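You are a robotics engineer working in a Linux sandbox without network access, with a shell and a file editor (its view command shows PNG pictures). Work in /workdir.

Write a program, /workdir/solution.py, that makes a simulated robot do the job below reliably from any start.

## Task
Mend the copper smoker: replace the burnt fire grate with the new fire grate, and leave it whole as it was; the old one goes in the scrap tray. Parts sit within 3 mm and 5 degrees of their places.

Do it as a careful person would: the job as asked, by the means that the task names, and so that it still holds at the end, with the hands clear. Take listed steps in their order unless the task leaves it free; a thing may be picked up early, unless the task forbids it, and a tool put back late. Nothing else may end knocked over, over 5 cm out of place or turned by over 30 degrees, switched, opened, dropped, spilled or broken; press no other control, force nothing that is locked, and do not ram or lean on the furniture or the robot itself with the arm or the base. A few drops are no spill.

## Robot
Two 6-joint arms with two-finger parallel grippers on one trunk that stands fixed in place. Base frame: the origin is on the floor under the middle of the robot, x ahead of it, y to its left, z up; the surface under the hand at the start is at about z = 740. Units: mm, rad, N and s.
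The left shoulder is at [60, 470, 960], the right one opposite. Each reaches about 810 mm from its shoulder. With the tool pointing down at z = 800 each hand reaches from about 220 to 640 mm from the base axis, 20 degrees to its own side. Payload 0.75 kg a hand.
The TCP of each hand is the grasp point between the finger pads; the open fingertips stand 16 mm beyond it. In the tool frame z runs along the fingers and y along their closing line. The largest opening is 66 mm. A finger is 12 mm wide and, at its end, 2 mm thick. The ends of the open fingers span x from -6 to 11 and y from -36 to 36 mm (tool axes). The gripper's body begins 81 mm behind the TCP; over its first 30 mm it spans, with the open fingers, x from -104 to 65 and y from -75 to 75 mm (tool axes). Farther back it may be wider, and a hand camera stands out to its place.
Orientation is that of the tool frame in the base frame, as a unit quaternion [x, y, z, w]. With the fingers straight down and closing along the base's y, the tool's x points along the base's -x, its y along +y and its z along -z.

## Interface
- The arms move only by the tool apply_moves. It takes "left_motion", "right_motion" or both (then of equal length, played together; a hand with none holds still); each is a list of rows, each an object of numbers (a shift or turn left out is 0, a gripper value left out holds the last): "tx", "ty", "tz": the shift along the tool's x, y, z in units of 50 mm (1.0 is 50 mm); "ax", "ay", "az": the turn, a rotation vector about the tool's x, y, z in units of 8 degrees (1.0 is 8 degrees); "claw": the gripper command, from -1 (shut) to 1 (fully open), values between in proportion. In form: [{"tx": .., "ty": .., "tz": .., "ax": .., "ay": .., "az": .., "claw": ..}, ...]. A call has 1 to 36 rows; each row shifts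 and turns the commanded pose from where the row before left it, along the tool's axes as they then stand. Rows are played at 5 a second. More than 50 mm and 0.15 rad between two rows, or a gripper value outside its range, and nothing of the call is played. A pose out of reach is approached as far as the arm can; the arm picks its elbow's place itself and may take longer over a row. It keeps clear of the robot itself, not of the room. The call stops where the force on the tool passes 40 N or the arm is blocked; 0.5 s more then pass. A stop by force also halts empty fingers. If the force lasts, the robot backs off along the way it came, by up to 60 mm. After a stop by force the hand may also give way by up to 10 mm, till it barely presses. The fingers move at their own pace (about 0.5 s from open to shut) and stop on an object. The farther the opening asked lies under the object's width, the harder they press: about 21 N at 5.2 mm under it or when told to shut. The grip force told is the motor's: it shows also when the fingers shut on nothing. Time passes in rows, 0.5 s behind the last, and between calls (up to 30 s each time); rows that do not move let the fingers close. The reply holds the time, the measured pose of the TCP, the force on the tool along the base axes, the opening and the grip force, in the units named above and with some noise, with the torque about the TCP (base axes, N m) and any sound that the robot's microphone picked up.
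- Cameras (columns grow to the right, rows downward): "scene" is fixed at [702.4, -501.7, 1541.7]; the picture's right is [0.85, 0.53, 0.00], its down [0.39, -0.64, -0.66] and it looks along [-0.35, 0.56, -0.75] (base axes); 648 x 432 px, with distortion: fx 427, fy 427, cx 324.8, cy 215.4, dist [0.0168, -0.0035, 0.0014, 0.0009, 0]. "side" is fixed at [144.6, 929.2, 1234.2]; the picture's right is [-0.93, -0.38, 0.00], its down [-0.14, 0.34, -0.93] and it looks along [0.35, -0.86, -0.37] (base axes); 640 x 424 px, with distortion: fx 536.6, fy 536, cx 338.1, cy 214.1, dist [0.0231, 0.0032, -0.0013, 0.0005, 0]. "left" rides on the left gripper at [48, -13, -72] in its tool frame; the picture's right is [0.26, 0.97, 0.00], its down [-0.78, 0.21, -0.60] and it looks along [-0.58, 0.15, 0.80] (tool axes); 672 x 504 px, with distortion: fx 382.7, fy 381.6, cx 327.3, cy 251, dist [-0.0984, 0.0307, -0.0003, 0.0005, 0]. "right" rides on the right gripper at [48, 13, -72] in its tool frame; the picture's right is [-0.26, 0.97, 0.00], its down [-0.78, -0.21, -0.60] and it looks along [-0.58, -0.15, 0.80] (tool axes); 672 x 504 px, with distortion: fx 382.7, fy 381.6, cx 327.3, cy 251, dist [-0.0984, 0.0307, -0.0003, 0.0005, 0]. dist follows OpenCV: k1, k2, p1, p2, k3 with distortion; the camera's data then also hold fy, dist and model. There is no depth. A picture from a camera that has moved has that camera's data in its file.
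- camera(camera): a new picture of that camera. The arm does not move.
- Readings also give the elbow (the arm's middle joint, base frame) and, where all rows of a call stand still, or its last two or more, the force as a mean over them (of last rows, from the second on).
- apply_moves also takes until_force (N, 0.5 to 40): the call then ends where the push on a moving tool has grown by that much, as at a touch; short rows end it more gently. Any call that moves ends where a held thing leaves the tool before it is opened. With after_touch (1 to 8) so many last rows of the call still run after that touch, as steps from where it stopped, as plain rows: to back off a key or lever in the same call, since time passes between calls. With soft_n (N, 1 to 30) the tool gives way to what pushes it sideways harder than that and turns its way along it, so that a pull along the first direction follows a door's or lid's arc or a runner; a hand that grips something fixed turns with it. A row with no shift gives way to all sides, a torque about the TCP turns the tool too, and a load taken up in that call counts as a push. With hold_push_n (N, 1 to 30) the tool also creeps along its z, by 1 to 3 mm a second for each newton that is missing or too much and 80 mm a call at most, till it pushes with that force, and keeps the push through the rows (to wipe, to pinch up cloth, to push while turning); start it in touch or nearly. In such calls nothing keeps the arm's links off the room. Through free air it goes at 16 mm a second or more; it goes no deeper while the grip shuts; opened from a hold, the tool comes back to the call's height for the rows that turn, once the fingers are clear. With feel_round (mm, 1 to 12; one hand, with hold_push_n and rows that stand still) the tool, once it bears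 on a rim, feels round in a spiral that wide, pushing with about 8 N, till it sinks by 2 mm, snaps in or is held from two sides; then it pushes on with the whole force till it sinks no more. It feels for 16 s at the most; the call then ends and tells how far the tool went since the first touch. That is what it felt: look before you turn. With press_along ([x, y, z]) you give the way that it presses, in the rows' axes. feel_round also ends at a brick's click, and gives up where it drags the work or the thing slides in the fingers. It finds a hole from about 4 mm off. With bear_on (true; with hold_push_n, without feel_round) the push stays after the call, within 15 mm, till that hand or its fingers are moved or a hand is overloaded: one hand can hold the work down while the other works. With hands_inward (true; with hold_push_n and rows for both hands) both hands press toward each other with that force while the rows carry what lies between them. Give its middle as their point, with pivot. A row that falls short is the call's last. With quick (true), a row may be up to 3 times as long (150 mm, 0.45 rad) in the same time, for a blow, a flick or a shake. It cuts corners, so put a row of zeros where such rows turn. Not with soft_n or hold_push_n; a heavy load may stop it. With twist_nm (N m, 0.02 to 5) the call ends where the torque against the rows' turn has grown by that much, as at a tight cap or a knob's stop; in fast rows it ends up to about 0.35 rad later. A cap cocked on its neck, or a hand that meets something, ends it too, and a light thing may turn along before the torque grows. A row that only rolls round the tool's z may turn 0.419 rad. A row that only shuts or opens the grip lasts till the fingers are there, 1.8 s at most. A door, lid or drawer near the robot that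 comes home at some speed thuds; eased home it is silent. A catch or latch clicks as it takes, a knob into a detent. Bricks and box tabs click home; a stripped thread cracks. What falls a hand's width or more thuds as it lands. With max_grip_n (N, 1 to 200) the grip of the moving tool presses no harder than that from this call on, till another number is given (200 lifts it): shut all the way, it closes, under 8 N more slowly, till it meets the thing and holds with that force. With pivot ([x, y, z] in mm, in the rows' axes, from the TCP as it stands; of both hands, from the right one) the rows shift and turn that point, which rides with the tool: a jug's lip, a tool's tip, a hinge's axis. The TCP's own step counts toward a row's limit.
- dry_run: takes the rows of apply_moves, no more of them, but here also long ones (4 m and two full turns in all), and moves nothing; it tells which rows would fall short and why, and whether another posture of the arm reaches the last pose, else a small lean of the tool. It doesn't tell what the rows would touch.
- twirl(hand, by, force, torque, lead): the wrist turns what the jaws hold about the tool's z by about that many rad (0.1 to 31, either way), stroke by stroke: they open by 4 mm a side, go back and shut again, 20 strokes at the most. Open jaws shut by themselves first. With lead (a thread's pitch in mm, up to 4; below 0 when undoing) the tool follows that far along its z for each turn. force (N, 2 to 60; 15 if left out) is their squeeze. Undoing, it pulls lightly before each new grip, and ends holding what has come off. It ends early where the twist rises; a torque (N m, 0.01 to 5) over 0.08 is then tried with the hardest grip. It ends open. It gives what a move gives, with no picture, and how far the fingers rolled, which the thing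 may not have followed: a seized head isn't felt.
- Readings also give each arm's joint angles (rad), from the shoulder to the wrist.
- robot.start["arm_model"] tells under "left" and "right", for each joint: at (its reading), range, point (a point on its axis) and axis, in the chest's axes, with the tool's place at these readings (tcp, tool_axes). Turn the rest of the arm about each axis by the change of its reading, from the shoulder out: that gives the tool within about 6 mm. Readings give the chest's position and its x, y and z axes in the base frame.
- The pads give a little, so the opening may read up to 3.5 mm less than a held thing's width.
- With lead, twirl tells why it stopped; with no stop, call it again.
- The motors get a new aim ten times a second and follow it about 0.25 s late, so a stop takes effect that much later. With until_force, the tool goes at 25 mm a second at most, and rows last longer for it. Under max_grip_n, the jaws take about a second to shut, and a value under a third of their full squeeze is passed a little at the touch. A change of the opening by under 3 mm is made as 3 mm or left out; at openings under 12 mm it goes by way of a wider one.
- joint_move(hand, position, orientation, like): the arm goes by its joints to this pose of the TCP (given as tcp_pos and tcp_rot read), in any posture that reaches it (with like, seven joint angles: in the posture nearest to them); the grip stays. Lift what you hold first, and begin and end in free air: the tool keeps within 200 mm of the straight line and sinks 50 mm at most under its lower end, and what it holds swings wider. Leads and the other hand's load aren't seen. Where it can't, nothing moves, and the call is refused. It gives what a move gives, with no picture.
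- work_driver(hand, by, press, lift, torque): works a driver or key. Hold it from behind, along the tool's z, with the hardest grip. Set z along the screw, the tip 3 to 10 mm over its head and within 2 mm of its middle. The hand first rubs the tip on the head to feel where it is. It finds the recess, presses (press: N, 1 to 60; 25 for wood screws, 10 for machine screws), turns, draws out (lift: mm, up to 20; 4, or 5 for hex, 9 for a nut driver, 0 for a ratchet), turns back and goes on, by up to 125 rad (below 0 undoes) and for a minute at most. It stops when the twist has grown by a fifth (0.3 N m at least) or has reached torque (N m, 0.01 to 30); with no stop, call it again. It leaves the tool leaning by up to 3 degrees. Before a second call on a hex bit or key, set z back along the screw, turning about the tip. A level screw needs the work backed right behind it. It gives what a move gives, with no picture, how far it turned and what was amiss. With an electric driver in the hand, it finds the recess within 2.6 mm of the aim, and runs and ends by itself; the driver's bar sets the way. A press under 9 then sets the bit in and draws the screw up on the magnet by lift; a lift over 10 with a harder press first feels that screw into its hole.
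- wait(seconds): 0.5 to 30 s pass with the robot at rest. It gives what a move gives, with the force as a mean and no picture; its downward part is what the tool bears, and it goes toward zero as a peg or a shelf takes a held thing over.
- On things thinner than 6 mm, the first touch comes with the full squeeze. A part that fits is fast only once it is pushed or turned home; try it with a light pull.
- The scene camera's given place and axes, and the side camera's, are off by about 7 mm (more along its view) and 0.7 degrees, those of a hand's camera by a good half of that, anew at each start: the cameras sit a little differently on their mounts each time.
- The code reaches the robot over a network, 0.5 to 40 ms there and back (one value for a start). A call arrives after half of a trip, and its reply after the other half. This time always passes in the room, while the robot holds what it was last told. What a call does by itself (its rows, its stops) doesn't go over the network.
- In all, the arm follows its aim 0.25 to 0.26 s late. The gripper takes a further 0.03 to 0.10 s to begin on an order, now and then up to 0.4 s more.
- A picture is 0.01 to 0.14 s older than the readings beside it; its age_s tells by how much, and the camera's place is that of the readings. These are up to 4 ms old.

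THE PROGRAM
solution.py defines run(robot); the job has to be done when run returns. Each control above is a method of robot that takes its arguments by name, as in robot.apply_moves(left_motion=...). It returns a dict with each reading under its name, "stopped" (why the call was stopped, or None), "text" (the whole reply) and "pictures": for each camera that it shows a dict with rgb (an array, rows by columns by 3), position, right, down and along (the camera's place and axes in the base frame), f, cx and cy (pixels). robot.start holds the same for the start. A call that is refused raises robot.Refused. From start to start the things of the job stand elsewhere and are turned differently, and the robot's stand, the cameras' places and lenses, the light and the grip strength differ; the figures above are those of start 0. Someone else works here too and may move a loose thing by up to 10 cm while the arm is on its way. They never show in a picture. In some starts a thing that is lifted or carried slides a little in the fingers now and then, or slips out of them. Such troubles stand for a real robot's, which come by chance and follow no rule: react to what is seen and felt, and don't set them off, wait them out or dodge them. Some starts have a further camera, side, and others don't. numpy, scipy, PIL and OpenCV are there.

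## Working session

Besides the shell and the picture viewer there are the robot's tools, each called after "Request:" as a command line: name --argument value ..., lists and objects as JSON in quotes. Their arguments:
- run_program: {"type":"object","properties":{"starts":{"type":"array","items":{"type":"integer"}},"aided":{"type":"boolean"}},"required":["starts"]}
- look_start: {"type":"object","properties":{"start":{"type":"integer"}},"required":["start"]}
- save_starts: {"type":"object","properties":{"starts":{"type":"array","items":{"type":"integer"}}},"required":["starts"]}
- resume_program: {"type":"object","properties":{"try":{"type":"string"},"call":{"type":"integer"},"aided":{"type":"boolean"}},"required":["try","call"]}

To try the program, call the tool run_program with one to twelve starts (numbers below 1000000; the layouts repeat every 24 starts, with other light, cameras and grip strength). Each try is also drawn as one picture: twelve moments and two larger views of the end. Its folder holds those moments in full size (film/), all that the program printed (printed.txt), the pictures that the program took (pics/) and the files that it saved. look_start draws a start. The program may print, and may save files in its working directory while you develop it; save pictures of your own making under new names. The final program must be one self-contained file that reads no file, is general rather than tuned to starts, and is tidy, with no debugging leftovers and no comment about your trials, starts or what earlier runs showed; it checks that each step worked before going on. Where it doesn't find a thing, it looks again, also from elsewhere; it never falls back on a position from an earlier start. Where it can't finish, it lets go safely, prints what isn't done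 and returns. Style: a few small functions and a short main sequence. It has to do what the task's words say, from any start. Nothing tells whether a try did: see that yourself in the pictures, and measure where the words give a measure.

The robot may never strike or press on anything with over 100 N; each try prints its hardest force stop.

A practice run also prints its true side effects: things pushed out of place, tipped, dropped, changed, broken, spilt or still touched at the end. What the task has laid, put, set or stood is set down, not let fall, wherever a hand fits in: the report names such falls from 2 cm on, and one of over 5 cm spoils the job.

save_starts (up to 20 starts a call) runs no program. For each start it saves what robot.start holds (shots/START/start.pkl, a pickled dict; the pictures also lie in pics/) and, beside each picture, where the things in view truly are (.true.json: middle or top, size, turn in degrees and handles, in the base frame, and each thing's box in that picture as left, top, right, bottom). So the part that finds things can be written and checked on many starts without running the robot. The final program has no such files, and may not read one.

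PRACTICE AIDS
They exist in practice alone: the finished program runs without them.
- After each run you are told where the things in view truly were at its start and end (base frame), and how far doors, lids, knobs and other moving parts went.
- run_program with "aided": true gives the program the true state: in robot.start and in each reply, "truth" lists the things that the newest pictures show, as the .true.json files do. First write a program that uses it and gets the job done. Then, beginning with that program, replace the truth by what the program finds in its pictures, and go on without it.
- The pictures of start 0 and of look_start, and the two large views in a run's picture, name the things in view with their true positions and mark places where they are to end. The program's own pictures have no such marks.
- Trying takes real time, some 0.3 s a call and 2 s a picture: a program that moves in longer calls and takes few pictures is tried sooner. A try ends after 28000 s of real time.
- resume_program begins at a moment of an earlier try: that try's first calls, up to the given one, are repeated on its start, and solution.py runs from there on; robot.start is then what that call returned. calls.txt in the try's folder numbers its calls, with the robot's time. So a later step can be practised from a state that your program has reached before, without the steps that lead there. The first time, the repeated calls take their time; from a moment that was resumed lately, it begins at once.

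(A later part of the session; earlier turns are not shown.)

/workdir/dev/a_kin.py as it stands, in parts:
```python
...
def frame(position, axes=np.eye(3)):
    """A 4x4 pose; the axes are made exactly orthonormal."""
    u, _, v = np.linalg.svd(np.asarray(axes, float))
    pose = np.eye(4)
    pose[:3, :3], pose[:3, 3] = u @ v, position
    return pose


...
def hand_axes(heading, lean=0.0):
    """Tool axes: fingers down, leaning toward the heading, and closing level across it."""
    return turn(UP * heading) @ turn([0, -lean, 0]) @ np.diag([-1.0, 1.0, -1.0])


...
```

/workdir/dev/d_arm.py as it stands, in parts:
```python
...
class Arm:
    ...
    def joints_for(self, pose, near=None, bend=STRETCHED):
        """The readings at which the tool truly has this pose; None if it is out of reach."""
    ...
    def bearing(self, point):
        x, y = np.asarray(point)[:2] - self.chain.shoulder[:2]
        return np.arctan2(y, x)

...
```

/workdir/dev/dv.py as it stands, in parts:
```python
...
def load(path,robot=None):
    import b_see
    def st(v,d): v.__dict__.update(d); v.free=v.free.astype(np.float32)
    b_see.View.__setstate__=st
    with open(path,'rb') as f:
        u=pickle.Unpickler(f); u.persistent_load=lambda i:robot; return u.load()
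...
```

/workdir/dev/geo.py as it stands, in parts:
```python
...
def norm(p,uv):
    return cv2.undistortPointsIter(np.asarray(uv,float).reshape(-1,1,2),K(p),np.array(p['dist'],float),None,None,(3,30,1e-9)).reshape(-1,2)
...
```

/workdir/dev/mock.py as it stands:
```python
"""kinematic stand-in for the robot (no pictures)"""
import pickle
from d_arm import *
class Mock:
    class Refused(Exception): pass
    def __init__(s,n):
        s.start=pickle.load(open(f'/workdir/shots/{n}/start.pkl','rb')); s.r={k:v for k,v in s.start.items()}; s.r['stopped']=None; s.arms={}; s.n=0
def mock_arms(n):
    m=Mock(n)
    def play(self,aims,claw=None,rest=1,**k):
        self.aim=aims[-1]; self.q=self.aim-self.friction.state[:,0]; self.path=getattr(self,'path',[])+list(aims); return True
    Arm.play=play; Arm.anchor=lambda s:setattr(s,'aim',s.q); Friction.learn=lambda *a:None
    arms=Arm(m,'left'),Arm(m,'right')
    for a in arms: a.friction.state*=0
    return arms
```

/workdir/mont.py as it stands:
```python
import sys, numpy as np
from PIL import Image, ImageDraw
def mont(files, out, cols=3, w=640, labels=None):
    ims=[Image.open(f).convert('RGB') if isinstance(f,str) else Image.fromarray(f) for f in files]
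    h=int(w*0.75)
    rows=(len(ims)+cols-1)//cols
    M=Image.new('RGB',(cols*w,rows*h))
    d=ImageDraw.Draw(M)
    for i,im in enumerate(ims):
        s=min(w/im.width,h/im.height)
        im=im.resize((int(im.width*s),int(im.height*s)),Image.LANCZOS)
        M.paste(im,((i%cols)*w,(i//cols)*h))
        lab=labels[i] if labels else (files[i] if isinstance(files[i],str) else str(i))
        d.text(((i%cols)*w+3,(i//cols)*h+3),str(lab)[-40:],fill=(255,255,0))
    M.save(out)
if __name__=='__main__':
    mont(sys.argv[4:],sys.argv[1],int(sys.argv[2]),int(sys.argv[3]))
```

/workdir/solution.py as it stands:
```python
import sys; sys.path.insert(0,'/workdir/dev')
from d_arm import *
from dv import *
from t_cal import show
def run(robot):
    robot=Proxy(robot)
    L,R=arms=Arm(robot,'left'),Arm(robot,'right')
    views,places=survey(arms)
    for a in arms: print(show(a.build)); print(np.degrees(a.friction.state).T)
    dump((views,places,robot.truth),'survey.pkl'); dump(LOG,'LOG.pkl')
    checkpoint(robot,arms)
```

```bash
cd /workdir; cat runs/011_start4/solution.py; ls runs/010_start4/pics runs/008_start4/pics runs/007_start4/pics | grep -v json | tr '\n' ' '; python3 mont.py v/m1.png 4 480 runs/011_start4/pics/{204,208,214,216,219,221,228,230,235,244,246,251}_left.png
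```

```text
import sys; sys.path.insert(0,'/workdir/dev')
from d_arm import *
from dv import *
def tr(robot,*n): print('   ',{k.split()[-2][:3]+k.split()[-1]:(v['centre'],v['tilt']) for k,v in robot.truth.items() if any(a in k for a in n)})
def run(robot):
    robot,arms=resume(robot,'/workdir/runs/010_start4/ck170.pkl'); L,R=arms
    V=[]
    def at(c,z,dx=4,hd=None,lean=0,dy=0): return frame([*c,z],hand_axes(L.bearing(c) if hd is None else hd,lean))@frame([-dx,-dy,0])
    def look(a,tag): V.append(a.look()); V[-1].tag=tag; V[-1].truth=dict(robot.truth)
    def go(*p,**k): L.go(*p,**k); st(L,'',p[-1])
    c=np.array([365.5,163.5])
    p=[360,430]
    go(at(p,1020,dy=37)); go(at(p,880,dy=37)); go(at(p,865,dy=37),step=5); look(L,'liner low'); go(at(p,852,dy=37),step=3,free=False)
    L.grip(20); go(shifted(L.pose,UP*50),step=10); L.grip(66); look(L,'liner parked'); tr(robot,'liner')
    go(at(p,980),at(c,980,lean=-.3)); look(L,'old'); look(R,'old')
    for z,dx,ln in ((940,-50,0),(930,4,0)):
        L.go(at(c,z,dx,lean=ln),rest=2); look(L,'old')
    tr(robot,'burnt','copper'); L.grip(30)
    go(at(c,884),step=5); L.settle(at(c,884)); look(L,'old')
    checkpoint(robot,arms)
    L.grip(0,max_grip_n=200); st(L); look(L,'old held'); tr(robot,'burnt','copper')
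    go(shifted(L.pose,UP*70),step=5); look(R,'old up'); tr(robot,'burnt','copper')
    go(shifted(L.pose,UP*90),step=8); look(R,'old up'); look(L,'old up'); tr(robot,'burnt','copper')
    go(at([330,230],1100)); look(R,'old up')
    p=[500,280]
    go(at(p,1060),at(p,900)); go(at(p,876),step=3,free=False); L.grip(40); go(shifted(L.pose,UP*60),step=10); L.grip(66); look(L,'old parked');tr(robot,'burnt','copper')
    go(at(c,1000,lean=-.3)); look(L,'body'); look(R,'body')
    for z,dx,ln in ((940,-50,0),(920,-40,-.4),(920,4,0)):
        L.go(at(c,z,dx,lean=ln),rest=2); look(L,'body')
    tr(robot,'burnt','copper'); print(robot.truth['copper smoker'])
    checkpoint(robot,arms)
    dump(V,'V.pkl'); dump(LOG,'LOG.pkl')
runs/007_start4/pics: 091_left.png 093_right.png 096_right.png 097_left.png 099_right.png 101_left.png 107_left.png 111_right.png 113_right.png 117_left.png 119_left.png 121_left.png 123_left.png 135_left.png 138_right.png  runs/008_start4/pics: 139_right.png 141_left.png 144_right.png 145_left.png 147_left.png 153_left.png 155_left.png 156_right.png 161_left.png 165_left.png 166_right.png 168_left.png 171_right.png 173_right.png 174_left.png 182_left.png 184_left.png 186_left.png 189_left.png 191_left.png 193_left.png  runs/010_start4/pics: 168_right.png 170_left.png 172_right.png 184_left.png 186_left.png 190_left.png 193_left.png 195_right.png 197_left.png 199_right.png 202_right.png 203_left.png 
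```

View /workdir/v/m1.png

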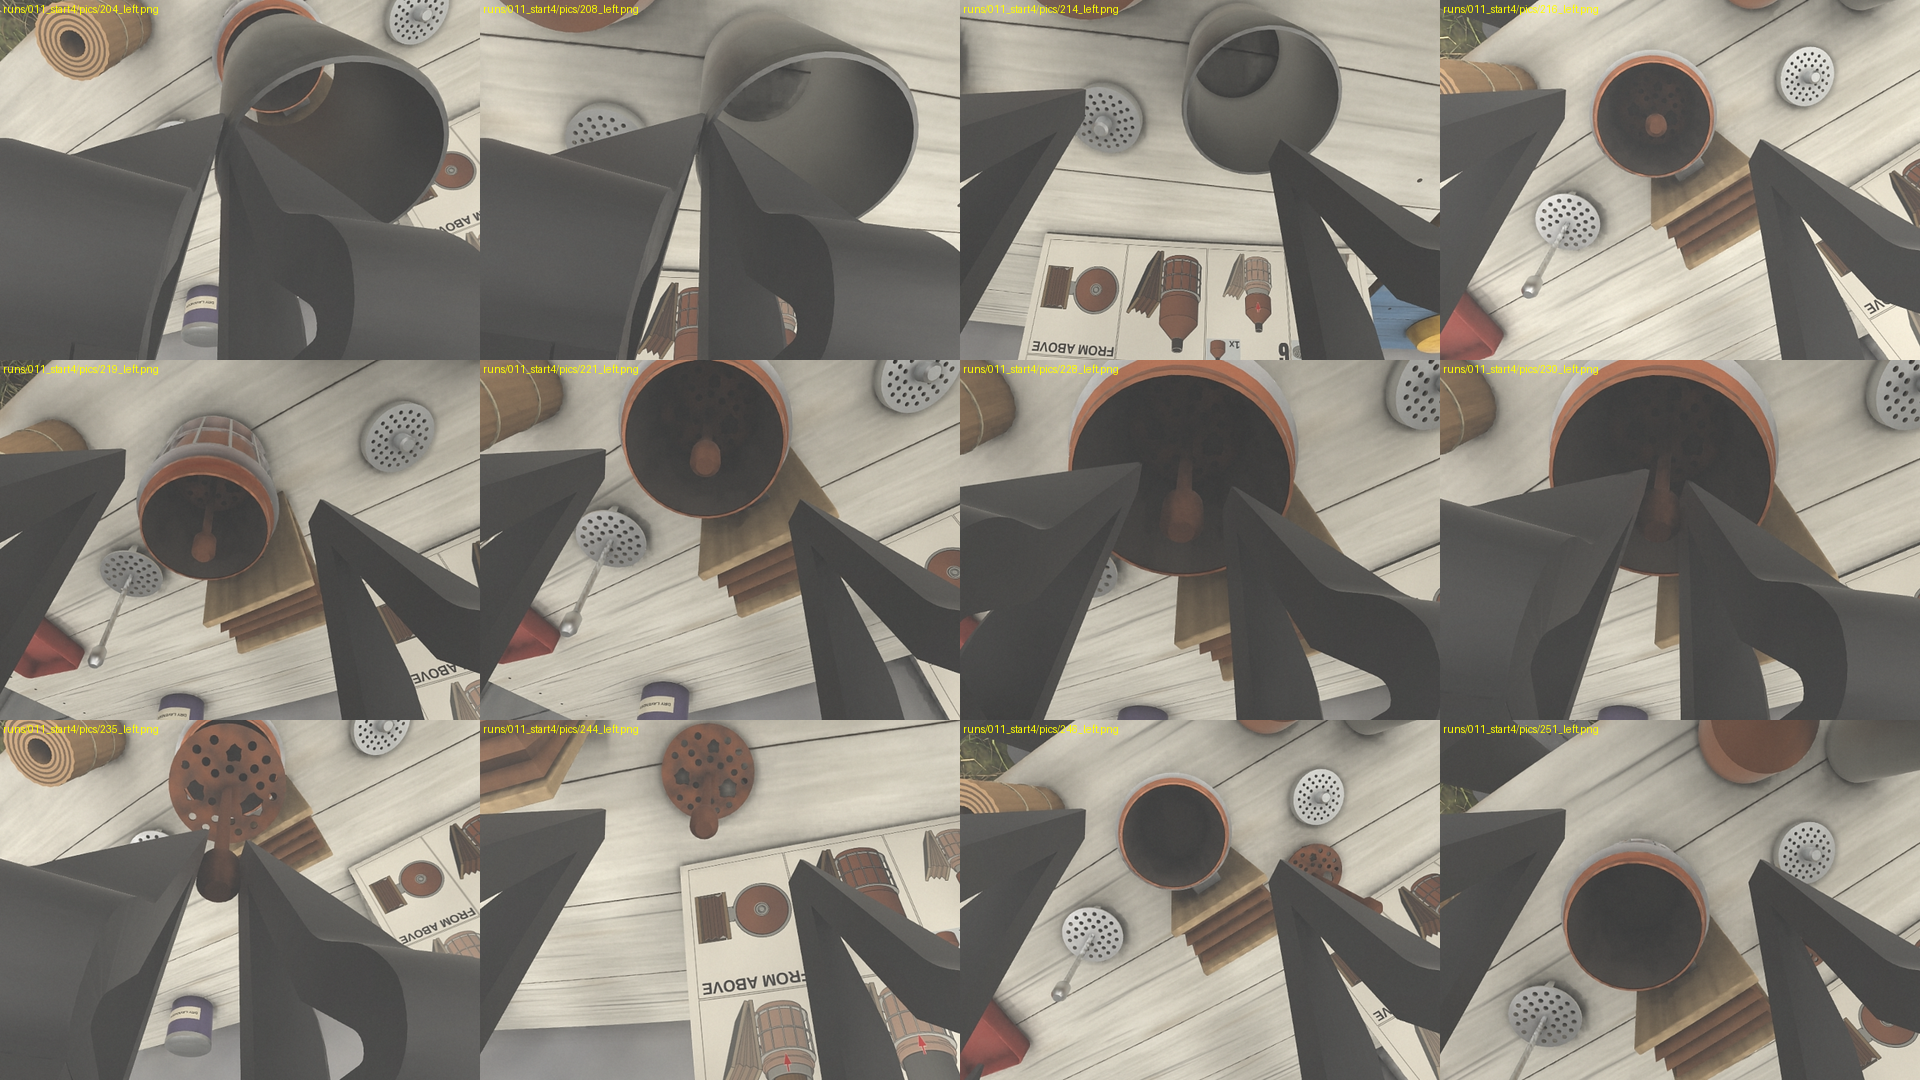

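```bash
cd /workdir; python3 mont.py v/m1.png 4 480 runs/007_start4/pics/{091,097,101,107,123,135}_left.png runs/008_start4/pics/{141,147,153,165,174,191}_left.png; cat runs/007_start4/solution.py | head -50
```

```text
import sys; sys.path.insert(0,'/workdir/dev')
from d_arm import *
from dv import *
def tr(robot): print({k:(v['centre'],v['size'],v['tilt']) for k,v in robot.truth.items() if 'tray' not in k and 'leaf' not in k})
def run(robot):
    robot,arms=resume(robot,'/workdir/runs/006_start4/ck74.pkl'); L,R=arms
    V=[]
    L.go(shifted(L.pose,UP*25),step=5); V.append(R.look())
    L.go(shifted(L.pose,UP*45),step=10); V.append(R.look()); V.append(L.look()); st(L)
    p=[290,330]
    def at(c,z,dx=4,hd=None,lean=0): return frame([*c,z],hand_axes(L.bearing(c) if hd is None else hd,lean))@frame([-dx,0,0])
    L.go(at(p,1060)); V.append(R.look())
    L.go(at(p,875)); st(L); V.append(L.look())
    L.go(at(p,862),step=5); st(L)
    L.go(at(p,835),step=3,until_force=5); st(L)
    L.grip(66); st(L); L.go(shifted(L.pose,UP*40),step=10); V.append(L.look()); L.go(at(p,1040)); tr(robot)
    c=np.array([367,159.])
    R.go(frame([c[0]-70,c[1]-200,900],hand_axes(1.2,.6))); V.append(R.look())
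    R.go(frame([c[0]-40,c[1]-130,940],hand_axes(1.2,.3))); V.append(R.look())
    R.go(frame([c[0]-70,c[1]-230,1000],hand_axes(1.2,.5)))
    for z,dx,ln in ((1000,4,-.2),(950,4,0),(950,50,0),(940,80,0.2)):
        L.go(at(c,z,dx,lean=ln),rest=2); V.append(L.look())
    L.go(at(c,950)); L.settle(at(c,950))
    tr(robot)
    checkpoint(robot,arms)
    L.go(at(c,916),step=5); L.settle(at(c,916)); st(L); V.append(L.look())
    R.go(frame([c[0]-70,c[1]-200,900],hand_axes(1.2,.6))); V.append(R.look())
    checkpoint(robot,arms)
    dump(V,'V.pkl'); dump(LOG,'LOG.pkl')
```

View /workdir/v/m1.png

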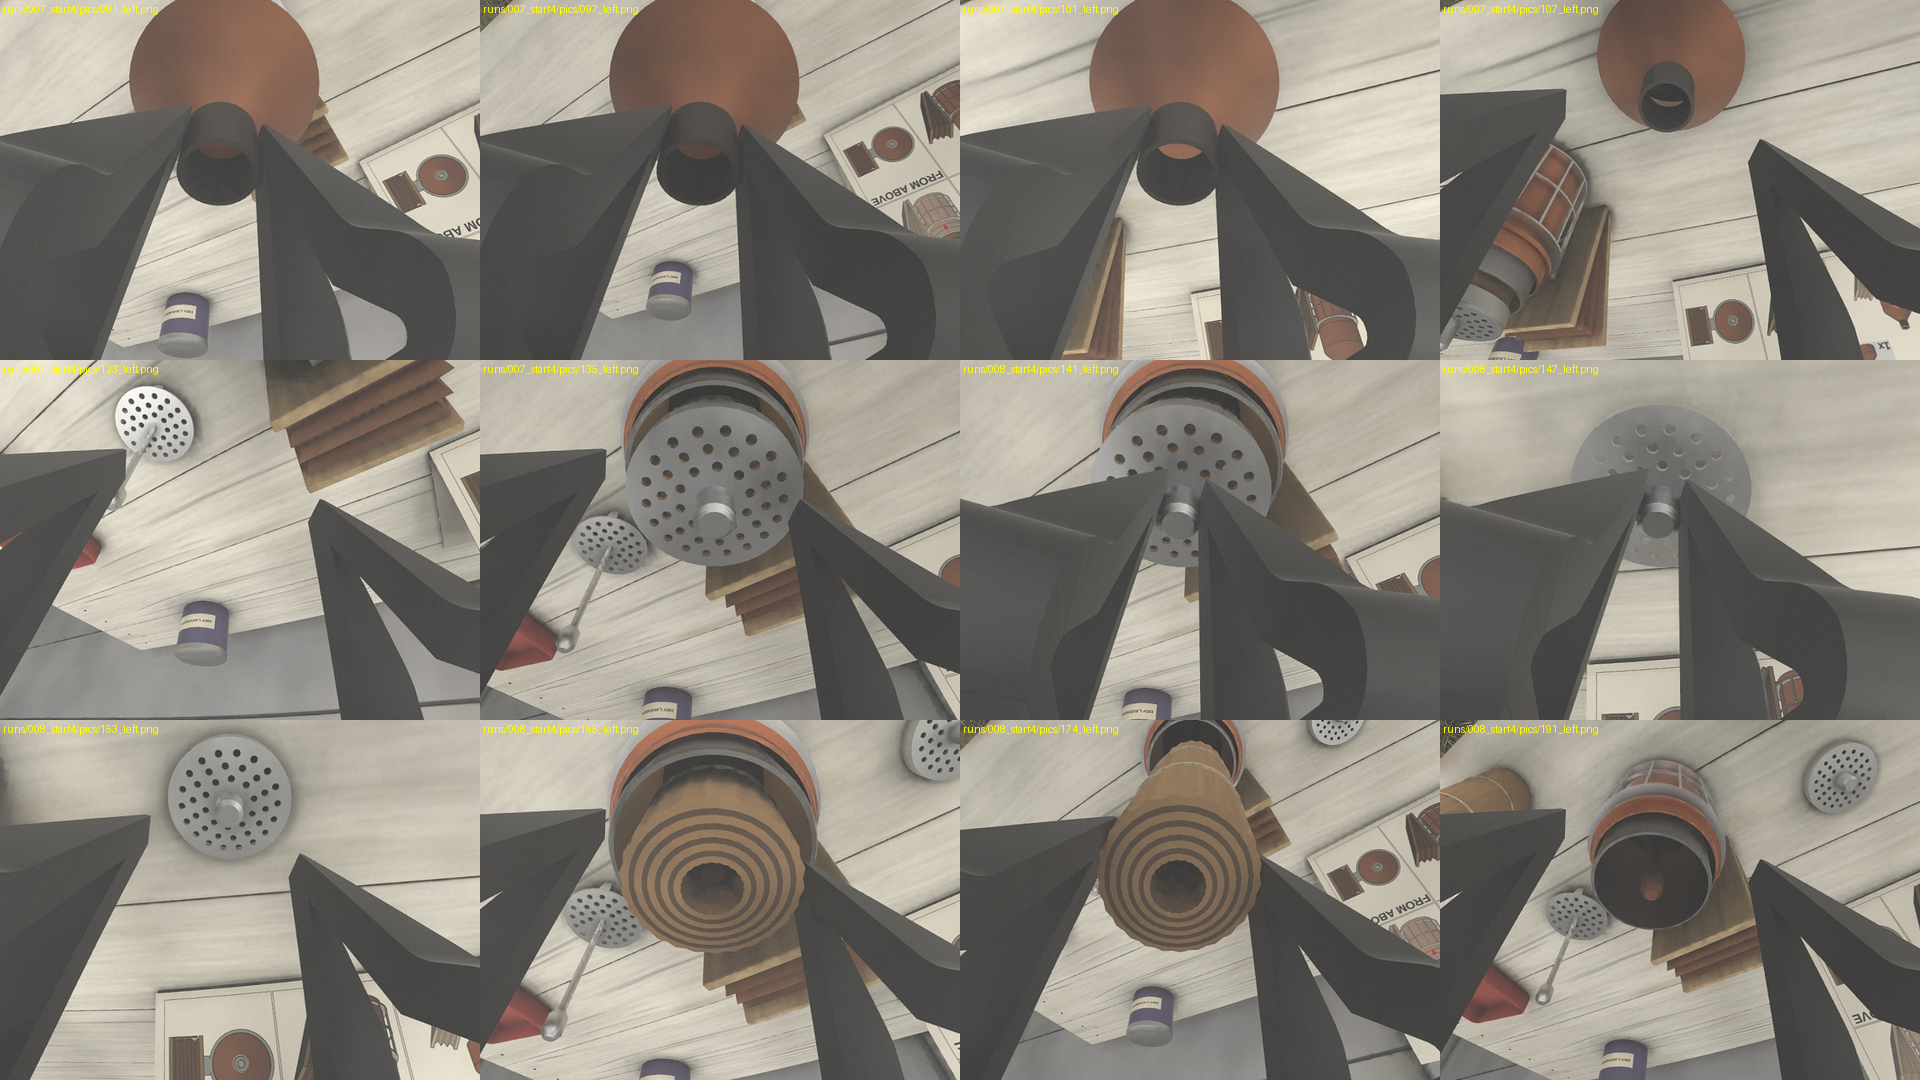

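```bash
cd /workdir; cat > dev/t_lay.py <<'E'
import glob,json
from mock import *
def truth(n):
    T={}
    for f in glob.glob(f'/workdir/shots/{n}/pics/*.true.json'):
        for t in json.load(open(f))['things']:
            if 'centre' in t: T[t['name']]=t
    return T
if __name__=='__main__':
  for n in range(24):
    L,R=mock_arms(n); T=truth(n); c=np.array(T['smoker funnel top']['centre'][:2]); g=np.array(T['new fire grate']['centre'][:2]); t=np.array(T['scrap tray']['centre'][:2])
    def lean(a,p,z):
        for l in range(0,70,2):
            if a.joints_for(frame([*p,z],hand_axes(a.bearing(p),np.radians(l)))@frame([-4,0,-8])) is not None: return l
        return -1
    d=lambda a,p:int(np.linalg.norm(p-a.chain.shoulder[:2]))
    print(n,'smoker',c,d(L,c),'lean',lean(L,c,1015),lean(L,c,1030),'yaw',T['copper smoker']['yaw'],'| new',g,'dist',int(np.linalg.norm(g-c)),'L',lean(L,g,900),lean(L,g,1010),'R',lean(R,g,900),'| tray',t,'L',lean(L,t,925),'R',lean(R,t,925),'| leaf',T['smoker leaflet']['centre'][:2],T['smoker leaflet']['yaw'], L.chain.shoulder.round())
E
cd dev; OMP_NUM_THREADS=1 python3 t_lay.py
```

```text
0 smoker [417. 139.] 486 lean 0 0 yaw -14.0 | new [640.  37.] dist 245 L 40 50 R 58 | tray [ 436. -190.] L 54 R 0 | leaf [669.0, 363.0] -88.0 [ 60. 470. 960.]
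1 smoker [438. 296.] 416 lean 0 0 yaw -37.0 | new [363.  82.] dist 226 L 0 0 R 14 | tray [ 488. -165.] L 56 R 0 | leaf [684.0, 472.0] -89.0 [ 60. 470. 960.]Traceback (most recent call last):
  File "/workdir/dev/t_lay.py", line 17, in <module>
    print(n,'smoker',c,d(L,c),'lean',lean(L,c,1015),lean(L,c,1030),'yaw',T['copper smoker']['yaw'],'| new',g,'dist',int(np.linalg.norm(g-c)),'L',lean(L,g,900),lean(L,g,1010),'R',lean(R,g,900),'| tray',t,'L',lean(L,t,925),'R',lean(R,t,925),'| leaf',T['smoker leaflet']['centre'][:2],T['smoker leaflet']['yaw'], L.chain.shoulder.round())
                                                                                                                                                                                                                                                        ~^^^^^^^^^^^^^^^^^^
KeyError: 'smoker leaflet'
```

```bash
cd /workdir/dev; sed -i "s/,'| leaf',T\['smoker leaflet'\]\['centre'\]\[:2\],T\['smoker leaflet'\]\['yaw'\], L.chain.shoulder.round())/,'| leaf',T.get('smoker leaflet',{}).get('centre'))/" t_lay.py; OMP_NUM_THREADS=1 python3 t_lay.py
```

```text
0 smoker [417. 139.] 486 lean 0 0 yaw -14.0 | new [640.  37.] dist 245 L 40 50 R 58 | tray [ 436. -190.] L 54 R 0 | leaf [669.0, 363.0, 873.0]
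1 smoker [438. 296.] 416 lean 0 0 yaw -37.0 | new [363.  82.] dist 226 L 0 0 R 14 | tray [ 488. -165.] L 56 R 0 | leaf [684.0, 472.0, 873.0]
2 smoker [333. 144.] 425 lean 0 0 yaw 46.0 | new [577. 206.] dist 251 L 2 12 R -1 | tray [ 384. -132.] L 30 R 0 | leaf None
3 smoker [372. 131.] 460 lean 0 0 yaw -14.0 | new [388. -60.] dist 191 L 12 22 R 0 | tray [ 540. -308.] L -1 R 0 | leaf [693.0, 230.0, 873.0]
4 smoker [373. 158.] 442 lean 0 0 yaw 0.0 | new [424.  -2.] dist 167 L 6 16 R 4 | tray [ 434. -273.] L -1 R 0 | leaf None
5 smoker [321. 148.] 414 lean 0 0 yaw -51.0 | new [501. 194.] dist 185 L 0 0 R -1 | tray [ 538. -242.] L -1 R 0 | leaf [602.0, 491.0, 873.0]
6 smoker [373. 153.] 445 lean 0 0 yaw -38.0 | new [ 490. -107.] dist 285 L 40 48 R 0 | tray [ 489. -317.] L -1 R 0 | leaf None
7 smoker [443. 211.] 462 lean 0 0 yaw -8.0 | new [ 585. -100.] dist 341 L 60 68 R 18 | tray [ 391. -290.] L -1 R 0 | leaf [699.0, 218.0, 873.0]Traceback (most recent call last):
  File "/workdir/dev/t_lay.py", line 11, in <module>
    L,R=mock_arms(n); T=truth(n); c=np.array(T['smoker funnel top']['centre'][:2]); g=np.array(T['new fire grate']['centre'][:2]); t=np.array(T['scrap tray']['centre'][:2])
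                                                                                                                                              ~^^^^^^^^^^^^^^
KeyError: 'scrap tray'
```

```bash
cd /workdir/dev; sed -i "s/if 'centre' in t: T\[t\['name'\]\]=t/if 'centre' in t: T[t['name']]=t\n            elif 'top' in t: T.setdefault(t['name'],{'centre':t['top']})/; s/t=np.array(T\['scrap tray'\]\['centre'\]\[:2\])/t=np.array(T.get('scrap tray',{'centre':[0,0]})['centre'][:2])/; s/for n in range(24)/for n in range(8,24)/" t_lay.py; OMP_NUM_THREADS=1 python3 t_lay.py
```

```text
8 smoker [360. 101.] 475 lean 0 0 yaw 1.0 | new [ 389. -124.] dist 226 L 28 38 R 0 | tray [ 530. -275.] L -1 R 0 | leaf None
9 smoker [447. 108.] 530 lean 0 2 yaw -28.0 | new [ 420. -101.] dist 210 L 26 36 R 0 | tray [ 459. -267.] L -1 R 0 | leaf None
10 smoker [493. 102.] 568 lean 10 12 yaw -11.0 | new [310. -28.] dist 224 L 0 6 R 0 | tray [ 447. -269.] L -1 R 0 | leaf None
11 smoker [437. 102.] 526 lean 0 0 yaw -23.0 | new [460. -55.] dist 158 L 22 32 R 0 | tray [ 414. -223.] L 62 R 0 | leaf [589.0, 505.0, 873.0]
12 smoker [423.  82.] 531 lean 0 2 yaw -49.0 | new [615.  24.] dist 200 L 38 46 R 48 | tray [ 510. -170.] L 64 R 0 | leaf None
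13 smoker [338. 228.] 368 lean 0 0 yaw -23.0 | new [359.  -7.] dist 235 L 0 8 R 0 | tray [ 477. -265.] L -1 R 0 | leaf [686.0, 265.0, 873.0]
14 smoker [412. 110.] 503 lean 0 0 yaw 25.0 | new [ 391. -102.] dist 213 L 22 32 R 0 | tray [ 496. -255.] L -1 R 0 | leaf None
15 smoker [396.  48.] 539 lean 2 4 yaw 15.0 | new [ 534. -170.] dist 258 L -1 -1 R 0 | tray [ 446. -405.] L -1 R 0 | leaf None
16 smoker [422. 125.] 500 lean 0 0 yaw -16.0 | new [573. -71.] dist 247 L 48 56 R 20 | tray [ 422. -335.] L -1 R 0 | leaf None
17 smoker [339. 157.] 419 lean 0 0 yaw -5.0 | new [252.  -3.] dist 182 L 0 0 R 0 | tray [ 387. -143.] L 34 R 0 | leaf [527.0, 553.0, 873.0]
18 smoker [413. 230.] 426 lean 0 0 yaw -26.0 | new [597.  40.] dist 264 L 30 40 R 46 | tray [411. -15.] L 8 R 2 | leaf None
19 smoker [344. 125.] 447 lean 0 0 yaw 21.0 | new [370.   0.] dist 127 L 0 8 R 0 | tray [ 399. -235.] L 64 R 0 | leaf [667.0, 268.0, 873.0]
20 smoker [413. 104.] 508 lean 0 0 yaw -39.0 | new [612. -31.] dist 240 L 48 56 R 36 | tray [ 513. -348.] L -1 R 0 | leaf [686.0, 291.0, 873.0]
21 smoker [419. 221.] 436 lean 0 0 yaw 10.0 | new [481.  65.] dist 167 L 2 12 R 28 | tray [ 395. -151.] L 38 R 0 | leaf None
22 smoker [309. 153.] 403 lean 0 0 yaw -75.0 | new [558. -11.] dist 298 L 32 40 R 28 | tray [ 365. -189.] L 44 R 0 | leaf [527.0, 346.0, 873.0]
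23 smoker [391.  52.] 533 lean 0 2 yaw 5.0 | new [ 434. -157.] dist 213 L 42 52 R 0 | tray [ 458. -358.] L -1 R 0 | leaf None
```

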